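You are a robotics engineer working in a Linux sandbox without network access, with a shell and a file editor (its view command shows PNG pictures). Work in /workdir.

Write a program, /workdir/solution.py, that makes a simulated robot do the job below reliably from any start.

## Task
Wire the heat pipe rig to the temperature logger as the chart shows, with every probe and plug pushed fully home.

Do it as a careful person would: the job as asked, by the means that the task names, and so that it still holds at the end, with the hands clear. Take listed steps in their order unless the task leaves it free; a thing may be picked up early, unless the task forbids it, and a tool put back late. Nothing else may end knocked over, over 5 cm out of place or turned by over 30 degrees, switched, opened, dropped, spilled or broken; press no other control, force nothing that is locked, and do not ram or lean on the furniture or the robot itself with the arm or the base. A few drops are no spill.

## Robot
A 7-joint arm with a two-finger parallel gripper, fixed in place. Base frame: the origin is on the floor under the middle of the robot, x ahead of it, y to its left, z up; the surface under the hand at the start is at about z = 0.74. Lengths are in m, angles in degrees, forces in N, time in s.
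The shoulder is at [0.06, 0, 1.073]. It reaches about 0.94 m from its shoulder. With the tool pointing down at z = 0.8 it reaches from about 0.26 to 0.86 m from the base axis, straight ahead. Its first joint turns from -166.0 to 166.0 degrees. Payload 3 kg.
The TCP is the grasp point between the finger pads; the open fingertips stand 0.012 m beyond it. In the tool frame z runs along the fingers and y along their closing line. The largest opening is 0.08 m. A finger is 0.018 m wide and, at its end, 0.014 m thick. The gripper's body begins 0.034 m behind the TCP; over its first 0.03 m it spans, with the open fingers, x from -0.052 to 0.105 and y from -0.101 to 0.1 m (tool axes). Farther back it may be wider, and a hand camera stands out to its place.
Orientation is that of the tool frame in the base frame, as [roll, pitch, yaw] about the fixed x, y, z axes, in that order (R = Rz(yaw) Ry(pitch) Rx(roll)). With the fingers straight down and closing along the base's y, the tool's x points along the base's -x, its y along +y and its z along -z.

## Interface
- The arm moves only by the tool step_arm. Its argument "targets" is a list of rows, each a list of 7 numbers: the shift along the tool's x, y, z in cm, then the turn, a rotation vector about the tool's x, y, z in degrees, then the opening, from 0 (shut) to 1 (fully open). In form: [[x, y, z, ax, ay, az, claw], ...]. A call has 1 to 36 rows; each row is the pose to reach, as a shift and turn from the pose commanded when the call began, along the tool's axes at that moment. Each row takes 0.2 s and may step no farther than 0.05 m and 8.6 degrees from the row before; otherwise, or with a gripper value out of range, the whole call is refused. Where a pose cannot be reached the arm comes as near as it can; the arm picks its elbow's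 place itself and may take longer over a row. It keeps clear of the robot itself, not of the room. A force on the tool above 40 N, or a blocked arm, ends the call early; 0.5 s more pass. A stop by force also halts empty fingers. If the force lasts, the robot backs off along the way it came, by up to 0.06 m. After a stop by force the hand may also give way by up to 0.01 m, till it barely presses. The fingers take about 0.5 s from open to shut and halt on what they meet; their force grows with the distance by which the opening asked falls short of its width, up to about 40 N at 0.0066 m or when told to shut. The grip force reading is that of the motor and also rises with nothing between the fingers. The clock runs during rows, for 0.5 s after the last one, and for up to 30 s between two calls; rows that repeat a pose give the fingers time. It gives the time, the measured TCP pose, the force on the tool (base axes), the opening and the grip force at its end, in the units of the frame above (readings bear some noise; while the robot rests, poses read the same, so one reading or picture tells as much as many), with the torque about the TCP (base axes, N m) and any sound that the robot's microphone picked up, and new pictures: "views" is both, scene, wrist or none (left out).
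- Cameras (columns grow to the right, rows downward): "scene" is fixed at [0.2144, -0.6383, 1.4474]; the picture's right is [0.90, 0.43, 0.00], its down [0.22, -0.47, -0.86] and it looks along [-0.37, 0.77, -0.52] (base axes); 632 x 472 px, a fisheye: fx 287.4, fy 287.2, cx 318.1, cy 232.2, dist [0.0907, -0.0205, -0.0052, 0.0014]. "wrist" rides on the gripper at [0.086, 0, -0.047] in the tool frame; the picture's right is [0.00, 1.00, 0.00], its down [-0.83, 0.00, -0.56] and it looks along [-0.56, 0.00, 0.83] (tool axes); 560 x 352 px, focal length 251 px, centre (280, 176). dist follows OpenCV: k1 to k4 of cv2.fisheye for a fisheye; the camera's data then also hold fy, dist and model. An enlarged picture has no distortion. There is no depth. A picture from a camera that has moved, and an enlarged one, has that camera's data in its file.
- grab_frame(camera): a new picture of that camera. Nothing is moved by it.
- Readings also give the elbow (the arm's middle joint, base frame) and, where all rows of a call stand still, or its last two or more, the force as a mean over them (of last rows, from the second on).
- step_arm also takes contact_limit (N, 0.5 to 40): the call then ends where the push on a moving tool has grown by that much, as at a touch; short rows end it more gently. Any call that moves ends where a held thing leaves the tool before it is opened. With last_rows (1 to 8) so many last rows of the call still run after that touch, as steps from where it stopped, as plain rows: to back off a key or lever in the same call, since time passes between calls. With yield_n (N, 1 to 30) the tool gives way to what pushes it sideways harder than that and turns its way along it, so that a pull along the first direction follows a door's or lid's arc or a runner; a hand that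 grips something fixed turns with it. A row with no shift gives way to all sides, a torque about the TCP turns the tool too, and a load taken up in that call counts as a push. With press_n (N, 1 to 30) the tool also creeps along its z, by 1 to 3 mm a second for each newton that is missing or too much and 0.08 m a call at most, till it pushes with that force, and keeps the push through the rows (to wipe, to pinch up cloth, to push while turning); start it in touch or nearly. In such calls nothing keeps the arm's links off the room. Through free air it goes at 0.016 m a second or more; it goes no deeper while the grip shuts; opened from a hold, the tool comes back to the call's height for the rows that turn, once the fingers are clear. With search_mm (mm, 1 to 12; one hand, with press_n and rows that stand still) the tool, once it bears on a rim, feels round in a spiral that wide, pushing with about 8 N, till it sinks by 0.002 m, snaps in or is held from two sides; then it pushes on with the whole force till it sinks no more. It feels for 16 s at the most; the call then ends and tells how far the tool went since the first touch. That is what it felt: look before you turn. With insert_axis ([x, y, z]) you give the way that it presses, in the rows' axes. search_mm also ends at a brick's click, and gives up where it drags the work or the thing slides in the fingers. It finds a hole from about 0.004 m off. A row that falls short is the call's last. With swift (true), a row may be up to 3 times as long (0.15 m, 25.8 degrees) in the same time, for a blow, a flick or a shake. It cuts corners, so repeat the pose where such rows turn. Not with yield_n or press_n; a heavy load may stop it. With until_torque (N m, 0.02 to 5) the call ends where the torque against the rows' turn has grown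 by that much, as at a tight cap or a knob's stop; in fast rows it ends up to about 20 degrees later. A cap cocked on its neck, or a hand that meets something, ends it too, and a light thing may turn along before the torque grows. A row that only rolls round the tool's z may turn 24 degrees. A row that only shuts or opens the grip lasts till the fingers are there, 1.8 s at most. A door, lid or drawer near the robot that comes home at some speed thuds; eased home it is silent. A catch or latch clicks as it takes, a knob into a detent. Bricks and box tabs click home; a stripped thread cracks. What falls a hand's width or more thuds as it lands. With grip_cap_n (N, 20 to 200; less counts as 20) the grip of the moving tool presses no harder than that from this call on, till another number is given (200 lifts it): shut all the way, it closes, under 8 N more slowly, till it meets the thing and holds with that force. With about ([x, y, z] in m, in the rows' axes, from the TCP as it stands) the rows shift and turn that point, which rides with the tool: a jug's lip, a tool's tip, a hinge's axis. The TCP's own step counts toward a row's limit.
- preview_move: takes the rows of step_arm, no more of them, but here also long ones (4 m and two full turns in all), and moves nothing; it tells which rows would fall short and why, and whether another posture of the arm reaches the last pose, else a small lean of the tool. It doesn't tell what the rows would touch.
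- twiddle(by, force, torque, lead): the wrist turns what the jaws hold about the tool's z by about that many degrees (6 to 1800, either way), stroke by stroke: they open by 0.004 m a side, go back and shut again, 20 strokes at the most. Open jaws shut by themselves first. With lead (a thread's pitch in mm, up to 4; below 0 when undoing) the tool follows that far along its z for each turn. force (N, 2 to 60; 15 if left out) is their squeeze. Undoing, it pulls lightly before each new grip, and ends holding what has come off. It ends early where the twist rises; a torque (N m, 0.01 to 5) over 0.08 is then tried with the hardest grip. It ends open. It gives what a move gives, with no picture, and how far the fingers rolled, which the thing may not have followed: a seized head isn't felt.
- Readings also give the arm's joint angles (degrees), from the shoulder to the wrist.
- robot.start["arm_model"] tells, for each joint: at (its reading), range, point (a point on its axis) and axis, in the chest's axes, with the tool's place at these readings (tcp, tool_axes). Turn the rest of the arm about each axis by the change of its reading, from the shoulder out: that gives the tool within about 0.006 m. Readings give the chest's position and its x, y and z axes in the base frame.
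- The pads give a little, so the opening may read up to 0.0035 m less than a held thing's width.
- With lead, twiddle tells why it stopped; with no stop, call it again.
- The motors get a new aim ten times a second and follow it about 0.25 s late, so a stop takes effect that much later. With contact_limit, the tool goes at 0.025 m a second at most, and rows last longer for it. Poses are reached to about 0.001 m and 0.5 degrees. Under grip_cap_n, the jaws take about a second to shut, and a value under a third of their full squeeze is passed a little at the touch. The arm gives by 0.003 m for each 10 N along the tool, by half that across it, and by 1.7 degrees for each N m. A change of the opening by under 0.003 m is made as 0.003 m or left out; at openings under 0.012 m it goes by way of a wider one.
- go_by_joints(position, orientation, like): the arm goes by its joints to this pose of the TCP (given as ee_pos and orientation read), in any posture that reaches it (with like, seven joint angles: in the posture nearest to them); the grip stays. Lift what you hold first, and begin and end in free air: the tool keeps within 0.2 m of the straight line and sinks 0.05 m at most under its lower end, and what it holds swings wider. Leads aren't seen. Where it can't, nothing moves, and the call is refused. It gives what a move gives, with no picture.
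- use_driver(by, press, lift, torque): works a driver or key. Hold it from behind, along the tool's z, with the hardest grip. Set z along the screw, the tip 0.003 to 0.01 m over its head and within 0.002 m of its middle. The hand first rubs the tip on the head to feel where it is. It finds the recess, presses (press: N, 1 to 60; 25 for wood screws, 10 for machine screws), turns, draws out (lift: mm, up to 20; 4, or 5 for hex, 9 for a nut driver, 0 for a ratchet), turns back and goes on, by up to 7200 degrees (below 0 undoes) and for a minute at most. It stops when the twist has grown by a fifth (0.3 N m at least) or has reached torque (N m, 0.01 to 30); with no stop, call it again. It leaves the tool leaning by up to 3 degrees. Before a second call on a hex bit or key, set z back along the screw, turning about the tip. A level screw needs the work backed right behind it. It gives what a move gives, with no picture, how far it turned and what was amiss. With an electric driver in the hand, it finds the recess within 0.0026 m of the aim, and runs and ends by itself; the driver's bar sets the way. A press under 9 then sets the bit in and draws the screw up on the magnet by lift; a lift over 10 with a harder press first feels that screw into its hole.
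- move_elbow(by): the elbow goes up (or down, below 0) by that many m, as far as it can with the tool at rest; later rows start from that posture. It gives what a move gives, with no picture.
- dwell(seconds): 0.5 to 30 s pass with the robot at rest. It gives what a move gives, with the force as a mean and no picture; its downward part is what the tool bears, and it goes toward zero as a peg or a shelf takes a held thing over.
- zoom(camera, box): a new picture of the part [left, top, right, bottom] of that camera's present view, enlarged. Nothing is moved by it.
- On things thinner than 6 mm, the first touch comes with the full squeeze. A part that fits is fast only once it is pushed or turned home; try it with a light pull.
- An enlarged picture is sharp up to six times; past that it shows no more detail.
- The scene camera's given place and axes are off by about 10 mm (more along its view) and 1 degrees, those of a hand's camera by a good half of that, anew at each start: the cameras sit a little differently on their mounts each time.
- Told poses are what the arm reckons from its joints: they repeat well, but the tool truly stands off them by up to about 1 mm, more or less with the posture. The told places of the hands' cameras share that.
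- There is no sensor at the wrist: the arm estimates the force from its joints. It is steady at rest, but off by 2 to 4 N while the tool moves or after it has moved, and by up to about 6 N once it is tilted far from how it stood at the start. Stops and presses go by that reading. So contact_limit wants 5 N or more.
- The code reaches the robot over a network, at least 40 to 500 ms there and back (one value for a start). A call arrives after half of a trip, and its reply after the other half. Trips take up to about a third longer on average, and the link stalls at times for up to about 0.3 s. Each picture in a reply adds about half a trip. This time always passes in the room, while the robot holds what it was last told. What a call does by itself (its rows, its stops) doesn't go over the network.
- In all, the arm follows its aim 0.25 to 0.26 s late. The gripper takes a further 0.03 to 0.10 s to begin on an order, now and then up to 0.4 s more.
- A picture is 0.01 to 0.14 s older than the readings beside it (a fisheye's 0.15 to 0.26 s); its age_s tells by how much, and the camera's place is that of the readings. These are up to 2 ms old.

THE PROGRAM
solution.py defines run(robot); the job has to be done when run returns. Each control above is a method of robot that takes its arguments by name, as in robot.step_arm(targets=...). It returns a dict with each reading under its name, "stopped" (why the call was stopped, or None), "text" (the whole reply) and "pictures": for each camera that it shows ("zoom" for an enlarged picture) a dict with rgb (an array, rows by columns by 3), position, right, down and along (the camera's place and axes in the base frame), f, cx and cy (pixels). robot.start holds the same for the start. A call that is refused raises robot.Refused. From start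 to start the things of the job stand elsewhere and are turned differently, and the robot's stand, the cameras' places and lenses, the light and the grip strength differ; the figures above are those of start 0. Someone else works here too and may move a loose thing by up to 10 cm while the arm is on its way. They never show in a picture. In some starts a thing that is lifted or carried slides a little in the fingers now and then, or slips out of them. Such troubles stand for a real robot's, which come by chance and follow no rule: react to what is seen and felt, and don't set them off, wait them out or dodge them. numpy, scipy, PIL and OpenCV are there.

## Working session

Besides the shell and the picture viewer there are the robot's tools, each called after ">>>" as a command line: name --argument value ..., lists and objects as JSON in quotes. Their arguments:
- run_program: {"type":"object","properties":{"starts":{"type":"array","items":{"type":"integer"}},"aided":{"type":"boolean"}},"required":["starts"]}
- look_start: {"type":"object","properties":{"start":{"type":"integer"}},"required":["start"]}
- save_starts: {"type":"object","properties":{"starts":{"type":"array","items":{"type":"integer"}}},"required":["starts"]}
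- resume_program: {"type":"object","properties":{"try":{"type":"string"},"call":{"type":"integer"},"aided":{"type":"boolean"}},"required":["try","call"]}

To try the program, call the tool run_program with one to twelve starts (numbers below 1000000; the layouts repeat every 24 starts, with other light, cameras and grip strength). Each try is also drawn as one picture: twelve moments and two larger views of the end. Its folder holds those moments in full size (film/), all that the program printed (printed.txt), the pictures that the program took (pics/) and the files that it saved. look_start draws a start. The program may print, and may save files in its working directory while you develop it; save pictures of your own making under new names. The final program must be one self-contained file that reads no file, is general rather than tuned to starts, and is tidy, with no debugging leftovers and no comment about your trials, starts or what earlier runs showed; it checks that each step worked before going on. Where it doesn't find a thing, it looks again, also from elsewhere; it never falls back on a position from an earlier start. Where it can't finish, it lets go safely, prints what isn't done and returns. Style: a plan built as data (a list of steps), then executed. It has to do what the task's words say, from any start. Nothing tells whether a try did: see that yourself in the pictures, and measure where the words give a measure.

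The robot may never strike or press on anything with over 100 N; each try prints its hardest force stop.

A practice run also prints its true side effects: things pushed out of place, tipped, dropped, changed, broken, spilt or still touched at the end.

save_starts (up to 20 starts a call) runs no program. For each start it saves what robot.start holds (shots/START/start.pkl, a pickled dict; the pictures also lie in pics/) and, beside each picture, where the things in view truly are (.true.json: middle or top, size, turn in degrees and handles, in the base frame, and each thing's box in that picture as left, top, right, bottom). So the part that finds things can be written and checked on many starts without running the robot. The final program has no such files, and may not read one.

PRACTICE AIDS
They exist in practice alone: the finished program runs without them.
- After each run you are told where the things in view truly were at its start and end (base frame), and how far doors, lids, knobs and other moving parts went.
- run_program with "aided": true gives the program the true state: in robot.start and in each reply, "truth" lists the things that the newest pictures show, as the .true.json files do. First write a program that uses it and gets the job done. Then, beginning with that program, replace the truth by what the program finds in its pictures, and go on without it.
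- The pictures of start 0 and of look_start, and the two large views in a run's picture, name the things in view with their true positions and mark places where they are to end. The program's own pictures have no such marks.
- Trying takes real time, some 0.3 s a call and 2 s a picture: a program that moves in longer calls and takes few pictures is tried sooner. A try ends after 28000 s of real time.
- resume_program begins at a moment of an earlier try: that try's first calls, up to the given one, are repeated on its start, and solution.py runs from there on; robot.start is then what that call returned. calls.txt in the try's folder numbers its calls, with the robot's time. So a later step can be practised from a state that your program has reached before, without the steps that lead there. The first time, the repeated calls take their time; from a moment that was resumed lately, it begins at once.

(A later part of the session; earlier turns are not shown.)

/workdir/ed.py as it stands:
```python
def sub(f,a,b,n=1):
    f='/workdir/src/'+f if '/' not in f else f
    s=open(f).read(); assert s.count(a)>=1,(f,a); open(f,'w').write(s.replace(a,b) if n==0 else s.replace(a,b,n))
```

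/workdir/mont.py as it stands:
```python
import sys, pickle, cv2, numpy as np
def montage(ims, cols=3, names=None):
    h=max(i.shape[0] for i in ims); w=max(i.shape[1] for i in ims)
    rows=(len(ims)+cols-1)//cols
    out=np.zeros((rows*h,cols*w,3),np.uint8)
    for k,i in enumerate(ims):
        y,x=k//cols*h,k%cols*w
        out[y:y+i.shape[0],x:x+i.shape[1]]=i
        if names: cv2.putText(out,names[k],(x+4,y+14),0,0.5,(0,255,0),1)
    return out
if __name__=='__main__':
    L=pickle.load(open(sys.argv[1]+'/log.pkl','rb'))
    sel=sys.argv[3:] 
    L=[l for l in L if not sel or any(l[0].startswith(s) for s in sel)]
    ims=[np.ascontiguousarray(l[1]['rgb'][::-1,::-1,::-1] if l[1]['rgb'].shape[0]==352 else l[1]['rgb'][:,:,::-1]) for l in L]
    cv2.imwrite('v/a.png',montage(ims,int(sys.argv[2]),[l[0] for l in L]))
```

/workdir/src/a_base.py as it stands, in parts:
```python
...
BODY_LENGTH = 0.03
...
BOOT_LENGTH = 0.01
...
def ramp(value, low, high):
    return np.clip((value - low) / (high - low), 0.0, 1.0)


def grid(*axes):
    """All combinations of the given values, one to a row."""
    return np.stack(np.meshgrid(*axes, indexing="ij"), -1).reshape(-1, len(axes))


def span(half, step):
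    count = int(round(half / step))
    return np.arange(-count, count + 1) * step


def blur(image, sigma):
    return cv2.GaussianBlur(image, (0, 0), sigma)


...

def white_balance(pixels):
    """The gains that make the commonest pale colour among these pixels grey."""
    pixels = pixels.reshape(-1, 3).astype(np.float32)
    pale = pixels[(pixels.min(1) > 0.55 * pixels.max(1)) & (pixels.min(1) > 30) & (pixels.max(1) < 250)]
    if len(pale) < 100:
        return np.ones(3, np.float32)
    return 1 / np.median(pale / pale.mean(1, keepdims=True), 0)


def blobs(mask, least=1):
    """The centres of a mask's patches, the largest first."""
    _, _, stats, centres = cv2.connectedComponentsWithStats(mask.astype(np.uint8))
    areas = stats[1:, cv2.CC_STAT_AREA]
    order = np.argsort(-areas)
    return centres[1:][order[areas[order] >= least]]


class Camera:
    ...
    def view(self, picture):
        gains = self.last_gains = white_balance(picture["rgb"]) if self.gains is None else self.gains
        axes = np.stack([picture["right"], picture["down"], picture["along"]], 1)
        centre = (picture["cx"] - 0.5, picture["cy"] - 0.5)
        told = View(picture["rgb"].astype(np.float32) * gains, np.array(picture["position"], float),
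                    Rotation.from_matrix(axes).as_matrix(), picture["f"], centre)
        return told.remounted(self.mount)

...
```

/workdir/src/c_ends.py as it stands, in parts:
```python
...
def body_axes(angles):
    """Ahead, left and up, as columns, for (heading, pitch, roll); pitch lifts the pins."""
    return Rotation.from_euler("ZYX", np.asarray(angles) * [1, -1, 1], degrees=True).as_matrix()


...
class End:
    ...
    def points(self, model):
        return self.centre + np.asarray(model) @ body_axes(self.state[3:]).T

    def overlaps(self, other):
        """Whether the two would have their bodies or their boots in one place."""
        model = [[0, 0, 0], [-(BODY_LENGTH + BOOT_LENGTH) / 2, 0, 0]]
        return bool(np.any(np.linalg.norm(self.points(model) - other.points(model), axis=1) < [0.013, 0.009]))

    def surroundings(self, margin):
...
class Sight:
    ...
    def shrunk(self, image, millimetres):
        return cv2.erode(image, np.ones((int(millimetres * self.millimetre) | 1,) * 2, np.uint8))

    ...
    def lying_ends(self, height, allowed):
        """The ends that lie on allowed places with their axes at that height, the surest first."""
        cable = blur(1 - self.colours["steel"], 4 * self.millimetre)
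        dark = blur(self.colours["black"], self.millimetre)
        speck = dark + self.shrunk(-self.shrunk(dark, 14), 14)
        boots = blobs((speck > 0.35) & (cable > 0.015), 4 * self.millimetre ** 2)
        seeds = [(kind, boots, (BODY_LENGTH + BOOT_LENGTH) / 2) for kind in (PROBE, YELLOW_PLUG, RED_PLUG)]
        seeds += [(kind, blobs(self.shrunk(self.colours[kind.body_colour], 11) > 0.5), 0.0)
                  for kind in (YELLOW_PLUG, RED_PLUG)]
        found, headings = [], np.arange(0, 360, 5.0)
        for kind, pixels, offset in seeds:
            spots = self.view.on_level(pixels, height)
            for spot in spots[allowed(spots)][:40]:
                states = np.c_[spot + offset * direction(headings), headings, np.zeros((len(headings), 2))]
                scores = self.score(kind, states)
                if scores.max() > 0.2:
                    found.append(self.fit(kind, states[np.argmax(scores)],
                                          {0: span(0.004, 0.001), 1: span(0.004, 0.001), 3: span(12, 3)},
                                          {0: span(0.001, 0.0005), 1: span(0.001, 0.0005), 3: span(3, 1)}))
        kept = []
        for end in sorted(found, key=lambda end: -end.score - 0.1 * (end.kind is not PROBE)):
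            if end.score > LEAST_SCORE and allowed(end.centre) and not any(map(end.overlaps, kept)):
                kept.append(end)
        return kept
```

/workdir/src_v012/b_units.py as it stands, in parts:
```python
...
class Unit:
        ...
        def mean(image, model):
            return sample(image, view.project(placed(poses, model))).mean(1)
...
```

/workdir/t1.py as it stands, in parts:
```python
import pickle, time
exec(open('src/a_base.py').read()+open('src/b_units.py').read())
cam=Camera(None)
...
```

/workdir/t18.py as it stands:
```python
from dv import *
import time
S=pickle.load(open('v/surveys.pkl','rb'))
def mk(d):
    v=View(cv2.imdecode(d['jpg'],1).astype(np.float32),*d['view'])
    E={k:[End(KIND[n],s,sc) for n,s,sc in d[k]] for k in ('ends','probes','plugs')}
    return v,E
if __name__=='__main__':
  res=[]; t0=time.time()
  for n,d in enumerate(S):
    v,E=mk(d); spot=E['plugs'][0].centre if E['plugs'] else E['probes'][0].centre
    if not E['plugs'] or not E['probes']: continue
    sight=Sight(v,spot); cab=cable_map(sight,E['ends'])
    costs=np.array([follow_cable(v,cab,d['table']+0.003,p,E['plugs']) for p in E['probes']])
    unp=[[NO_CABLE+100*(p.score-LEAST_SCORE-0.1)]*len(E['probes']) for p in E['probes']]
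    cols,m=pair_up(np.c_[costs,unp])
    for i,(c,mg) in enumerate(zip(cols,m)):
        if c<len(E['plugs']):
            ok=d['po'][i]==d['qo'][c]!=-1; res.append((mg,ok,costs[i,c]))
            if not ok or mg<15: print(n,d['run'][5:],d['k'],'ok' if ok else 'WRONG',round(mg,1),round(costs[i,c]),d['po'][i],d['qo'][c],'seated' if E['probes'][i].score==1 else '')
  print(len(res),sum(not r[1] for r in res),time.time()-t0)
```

View /workdir/v/a.png

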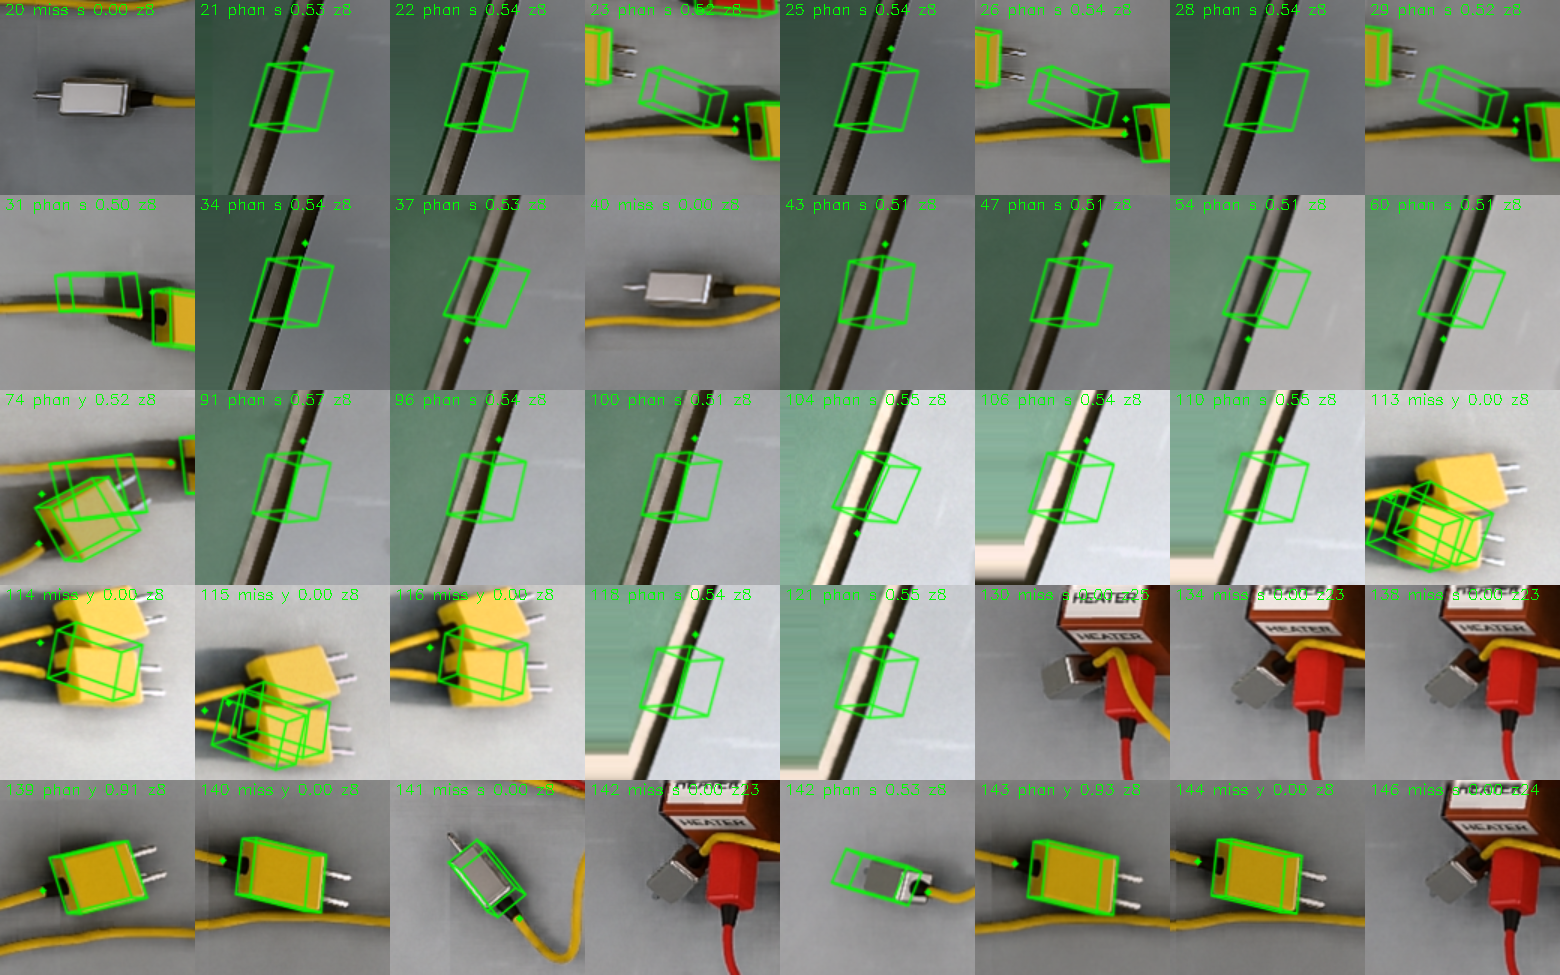

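```bash
cd /workdir && python - <<'E'
from ed import sub
sub('c_ends.py','''        dark = blur(self.colours["black"], self.millimetre)
        speck = dark + self.shrunk(-self.shrunk(dark, 14), 14)
        boots = blobs((speck > 0.35) & (cable > 0.015), 4 * self.millimetre ** 2)
        seeds''','''        dark = -blur(np.log(np.maximum(self.view.rgb.max(-1), 0) + 15), 1.5 * self.millimetre)
        speck = dark + self.shrunk(-self.shrunk(dark, 14), 14)
        peaks = (speck == -self.shrunk(-speck, 9)) & (speck > 0.25) & (self.colours["black"] > 0.3) & (cable > 0.015)
        boots = np.argwhere(peaks)[np.argsort(-speck[peaks]), ::-1]
        seeds''')
E
timeout 570 python t20.py "list(range(0,147,3))+[113,115,116,20,22,23,26,74,76]"
```

```text
398 miss 10 phantom 274 [0.61 0.7  0.73 0.83] 71
0 phan s 0.50 z8; 3 phan s 0.51 z8; 6 phan s 0.52 z8; 12 phan s 0.51 z8; 21 phan s 0.62 z8; 21 phan s 0.62 z8; 21 phan s 0.61 z8; 21 phan s 0.60 z8; 21 phan s 0.57 z8; 21 phan s 0.54 z8; 21 phan s 0.54 z8; 21 phan s 0.50 z8; 21 phan s 0.50 z8; 24 phan s 0.61 z8; 24 phan s 0.61 z8; 24 phan s 0.60 z8; 24 phan s 0.60 z8; 24 phan s 0.57 z8; 27 phan s 0.62 z8; 27 phan s 0.61 z8; 27 phan s 0.61 z8; 27 phan s 0.61 z8; 27 phan s 0.60 z8; 27 phan s 0.60 z8; 27 phan s 0.57 z8; 27 phan s 0.54 z8; 27 phan s 0.50 z8; 30 phan s 0.62 z8; 30 phan s 0.61 z8; 30 phan s 0.59 z8; 30 phan s 0.59 z8; 30 phan s 0.58 z8; 30 phan s 0.57 z8; 30 phan s 0.55 z8; 33 phan s 0.62 z8; 33 phan s 0.61 z8; 33 phan s 0.61 z8; 33 phan s 0.60 z8; 33 phan s 0.58 z8; 33 phan s 0.55 z8; 33 phan s 0.55 z8; 33 phan s 0.54 z8; 36 phan s 0.54 z8; 36 phan s 0.54 z8; 36 phan s 0.53 z8; 36 phan s 0.52 z8; 36 phan s 0.51 z8; 36 phan s 0.51 z8; 36 phan s 0.51 z8; 39 phan s 0.57 z8; 39 phan s 0.55 z8; 39 phan s 0.54 z8; 39 phan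 s 0.54 z8; 39 phan s 0.53 z8; 39 phan s 0.53 z8; 39 phan s 0.53 z8; 39 phan s 0.52 z8; 39 phan s 0.52 z8; 39 phan s 0.52 z8; 39 phan s 0.51 z8; 42 phan s 0.56 z8; 42 phan s 0.56 z8; 42 phan s 0.55 z8; 42 phan s 0.54 z8; 42 phan s 0.52 z8; 42 phan s 0.52 z8; 42 phan s 0.51 z8; 45 phan s 0.56 z8; 45 phan s 0.55 z8; 45 phan s 0.54 z8; 45 phan s 0.54 z8; 45 phan s 0.54 z8; 45 phan s 0.52 z8; 45 phan s 0.52 z8; 45 phan s 0.50 z8; 45 phan s 0.50 z8; 48 phan s 0.54 z8; 48 phan s 0.54 z8; 48 phan s 0.53 z8; 48 phan s 0.53 z8; 48 phan s 0.52 z8; 48 phan s 0.52 z8; 48 phan s 0.51 z8; 48 phan s 0.51 z8; 48 phan s 0.51 z8; 51 phan s 0.52 z8; 51 phan s 0.52 z8; 51 phan s 0.52 z8; 54 phan s 0.52 z8; 54 phan s 0.51 z8; 54 phan s 0.51 z8; 57 phan s 0.51 z8; 57 phan s 0.51 z8; 57 phan s 0.50 z8; 60 phan s 0.52 z8; 60 phan s 0.52 z8; 60 phan s 0.52 z8; 60 phan s 0.51 z8; 63 phan s 0.58 z8; 63 phan s 0.54 z8; 63 phan s 0.52 z8; 66 phan y 0.59 z8; 66 phan s 0.57 z8; 66 phan s 0.57 z8; 66 phan s 0.51 z8; 69 phan s 0.60 z8; 69 phan s 0.57 z8; 69 phan s 0.55 z8; 69 phan s 0.54 z8; 72 phan s 0.60 z8; 72 phan s 0.58 z8; 72 phan s 0.53 z8; 72 phan s 0.53 z8; 72 phan s 0.53 z8; 75 phan s 0.59 z8; 75 phan s 0.57 z8; 78 phan s 0.55 z8; 78 phan s 0.55 z8; 78 phan s 0.55 z8; 78 phan s 0.54 z8; 78 phan s 0.54 z8; 78 phan s 0.53 z8; 78 phan s 0.53 z8; 81 phan s 0.56 z8; 81 phan s 0.55 z8; 81 phan s 0.55 z8; 81 phan s 0.54 z8; 81 phan s 0.54 z8; 81 phan s 0.54 z8; 84 phan s 0.55 z8; 84 phan s 0.54 z8; 84 phan s 0.54
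```

View /workdir/v/a.png

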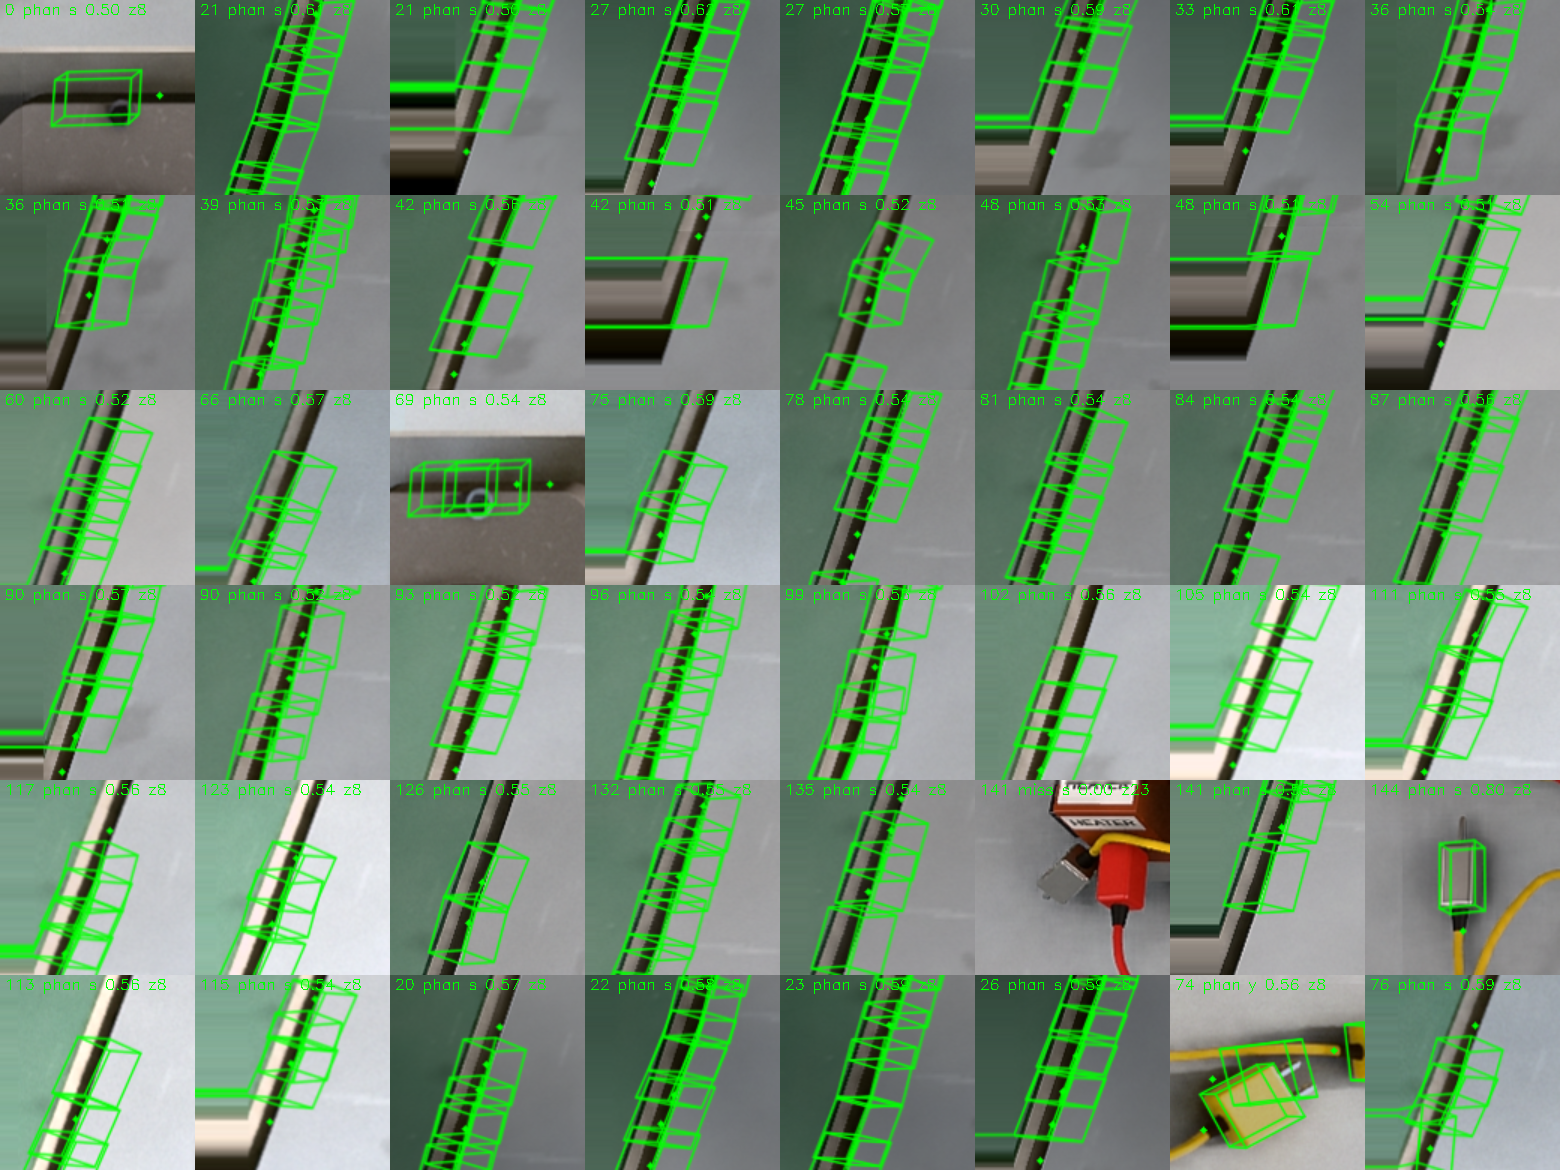

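```bash
cd /workdir && python - <<'E'
from ed import sub
sub('c_ends.py','''        cable = blur(1 - self.colours["steel"], 4 * self.millimetre)
''','''        cable = blur(vividness(self.view.rgb), 4 * self.millimetre)
''')
sub('a_base.py','''def white_balance(''','''def vividness(rgb):
    """Whether the colour is the strong yellow or red of a lead, and no mere brown."""
    r, _, b = np.moveaxis(rgb, -1, 0)
    return ramp((r - b - 12) / (np.maximum(r, 0) + 8), 0.3, 0.45)


def white_balance(''')
sub('c_ends.py','''        model = [[0, 0, 0], [-(BODY_LENGTH + BOOT_LENGTH) / 2, 0, 0]]
        return bool(np.any(np.linalg.norm(self.points(model) - other.points(model), axis=1) < [0.013, 0.009]))
''','''        boot = [-(BODY_LENGTH + BOOT_LENGTH) / 2, 0, 0]
        core = self.points(grid(span(0.012, 0.004), span(self.kind.width / 2 - 0.003, 0.002), [0]))
        return np.linalg.norm(self.points(boot) - other.points(boot)) < 0.007 or other.covers(core).mean() > 0.2

    def covers(self, points, beyond=0.0, beside=0.0):
        """Which points lie, seen from above, on the body or within these margins of it."""
        ahead, aside, _ = np.abs((points - self.centre) @ body_axes([self.heading, 0, 0])).T
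        return (ahead < BODY_LENGTH / 2 + beyond) & (aside < self.kind.width / 2 + beside)
''')
sub('a_base.py','''def blobs(mask, least=1):''','''def blobs(mask, least=1):''')
E
grep -n "blobs(" src/*.py | cut -c1-140; timeout 570 python t20.py "range(147)" | cut -c1-1500
```

```text
src/a_base.py:205:def blobs(mask, least=1):
src/b_units.py:73:            for seed in view.on_level(blobs(blur(red, 1.0) > 0.2, 3)[:30], height)]
src/b_units.py:97:    seeds = view.on_level(blobs(blur(red, 1.5) > 0.5, 40)[:8], height)
src/c_ends.py:175:        seeds += [(kind, blobs(self.shrunk(self.colours[kind.body_colour], 11) > 0.5), 0.0)
1017 miss 47 phantom 39 [0.57 0.7  0.73 0.83] 133
20 miss s 0.00 z8; 21 phan s 0.50 z8; 22 miss s 0.00 z8; 22 miss s 0.00 z8; 24 miss s 0.00 z8; 24 miss s 0.00 z8; 25 miss s 0.00 z8; 26 miss s 0.00 z8; 26 miss s 0.00 z8; 27 phan s 0.50 z8; 28 miss s 0.00 z8; 32 phan s 0.55 z8; 32 phan s 0.51 z8; 33 miss s 0.00 z8; 54 miss s 0.00 z8; 76 phan y 0.52 z8; 78 miss s 0.00 z8; 83 miss s 0.00 z8; 84 miss s 0.00 z8; 92 phan s 0.57 z8; 92 phan s 0.57 z8; 92 phan s 0.56 z8; 93 phan s 0.57 z8; 93 phan s 0.56 z8; 93 phan s 0.54 z8; 95 phan s 0.59 z8; 95 phan s 0.57 z8; 95 phan s 0.54 z8; 95 phan s 0.54 z8; 96 phan s 0.58 z8; 96 phan s 0.55 z8; 98 phan s 0.58 z8; 98 phan s 0.54 z8; 98 phan s 0.54 z8; 98 phan s 0.54 z8; 99 phan s 0.55 z8; 102 phan s 0.61 z8; 102 phan s 0.55 z8; 104 phan s 0.53 z8; 114 miss y 0.00 z8; 116 phan y 0.56 z8; 127 miss s 0.00 z8; 130 miss s 0.00 z25; 131 miss s 0.00 z25; 132 miss s 0.00 z8; 132 miss s 0.00 z25; 133 miss s 0.00 z24; 134 miss s 0.00 z23; 135 miss s 0.00 z24; 136 miss s 0.00 z23; 137 miss s 0.00 z23; 138 miss s 0.00 z23; 139 miss s 0.00 z23; 139 miss s 0.00 z8; 139 miss y 0.00 z8; 139 phan y 0.91 z8; 139 phan s 0.82 z8; 140 miss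 s 0.00 z23; 140 miss s 0.00 z8; 140 miss y 0.00 z8; 140 phan y 0.93 z8; 140 phan s 0.82 z8; 141 miss s 0.00 z23; 141 miss s 0.00 z8; 141 miss y 0.00 z8; 141 phan y 0.92 z8; 141 phan s 0.75 z8; 142 miss s 0.00 z23; 142 miss s 0.00 z15; 142 miss y 0.00 z8; 142 phan y 0.93 z8; 142 phan s 0.54 z8; 143 miss s 0.00 z24; 143 miss s 0.00 z11; 143 miss y 0.00 z8; 143 phan y 0.93 z8; 
```

View /workdir/v/a.png

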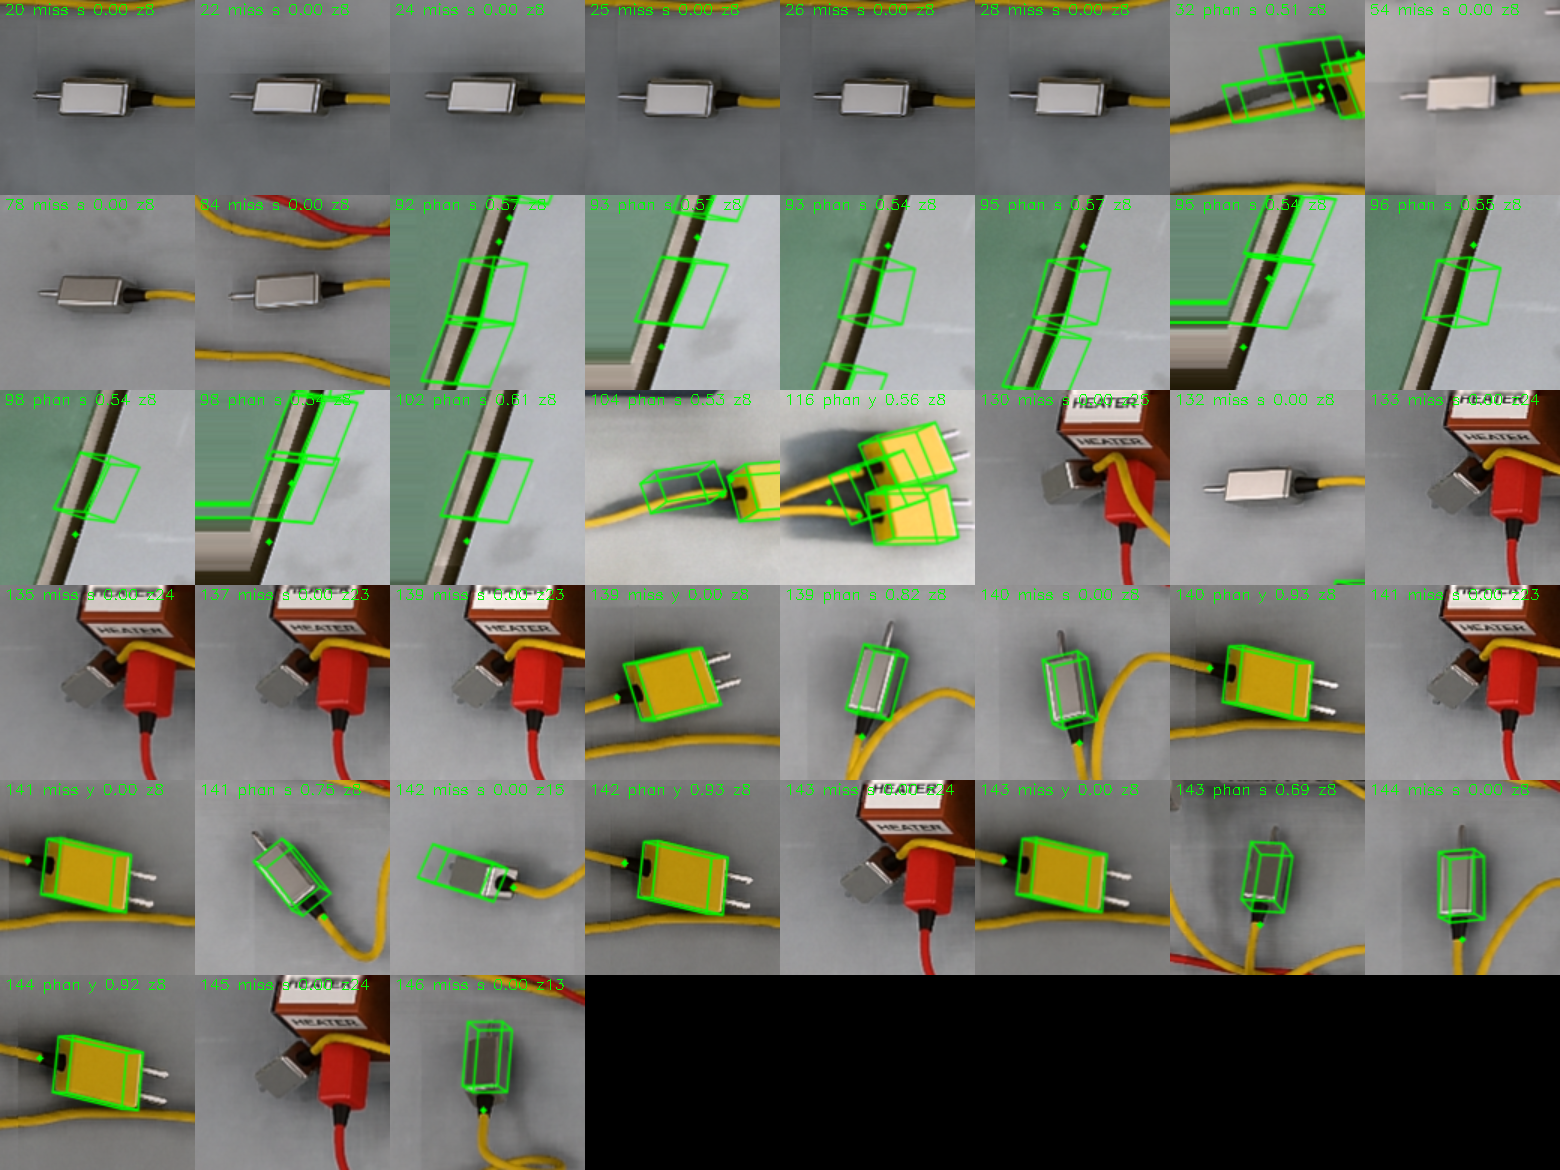

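```bash
cd /workdir && python - <<'E'
from ed import sub
sub('c_ends.py','''        cable = blur(vividness(self.view.rgb), 4 * self.millimetre)
''','''        by_cable = -self.shrunk(-blur(vividness(self.view.rgb), self.millimetre), 28) > 0.6
''')
sub('c_ends.py','& (cable > 0.015)','& by_cable')
E
timeout 570 python t20.py "range(139)" | cut -c1-1200
```

```text
969 miss 10 phantom 7 [0.61 0.7  0.73 0.83] 125
21 phan s 0.50 z8; 27 phan s 0.50 z8; 32 phan s 0.55 z8; 32 phan s 0.51 z8; 76 phan y 0.52 z8; 104 phan s 0.53 z8; 114 miss y 0.00 z8; 116 phan y 0.56 z8; 130 miss s 0.00 z25; 131 miss s 0.00 z25; 132 miss s 0.00 z25; 133 miss s 0.00 z24; 134 miss s 0.00 z23; 135 miss s 0.00 z24; 136 miss s 0.00 z23; 137 miss s 0.00 z23; 138 miss s 0.00 z23
```

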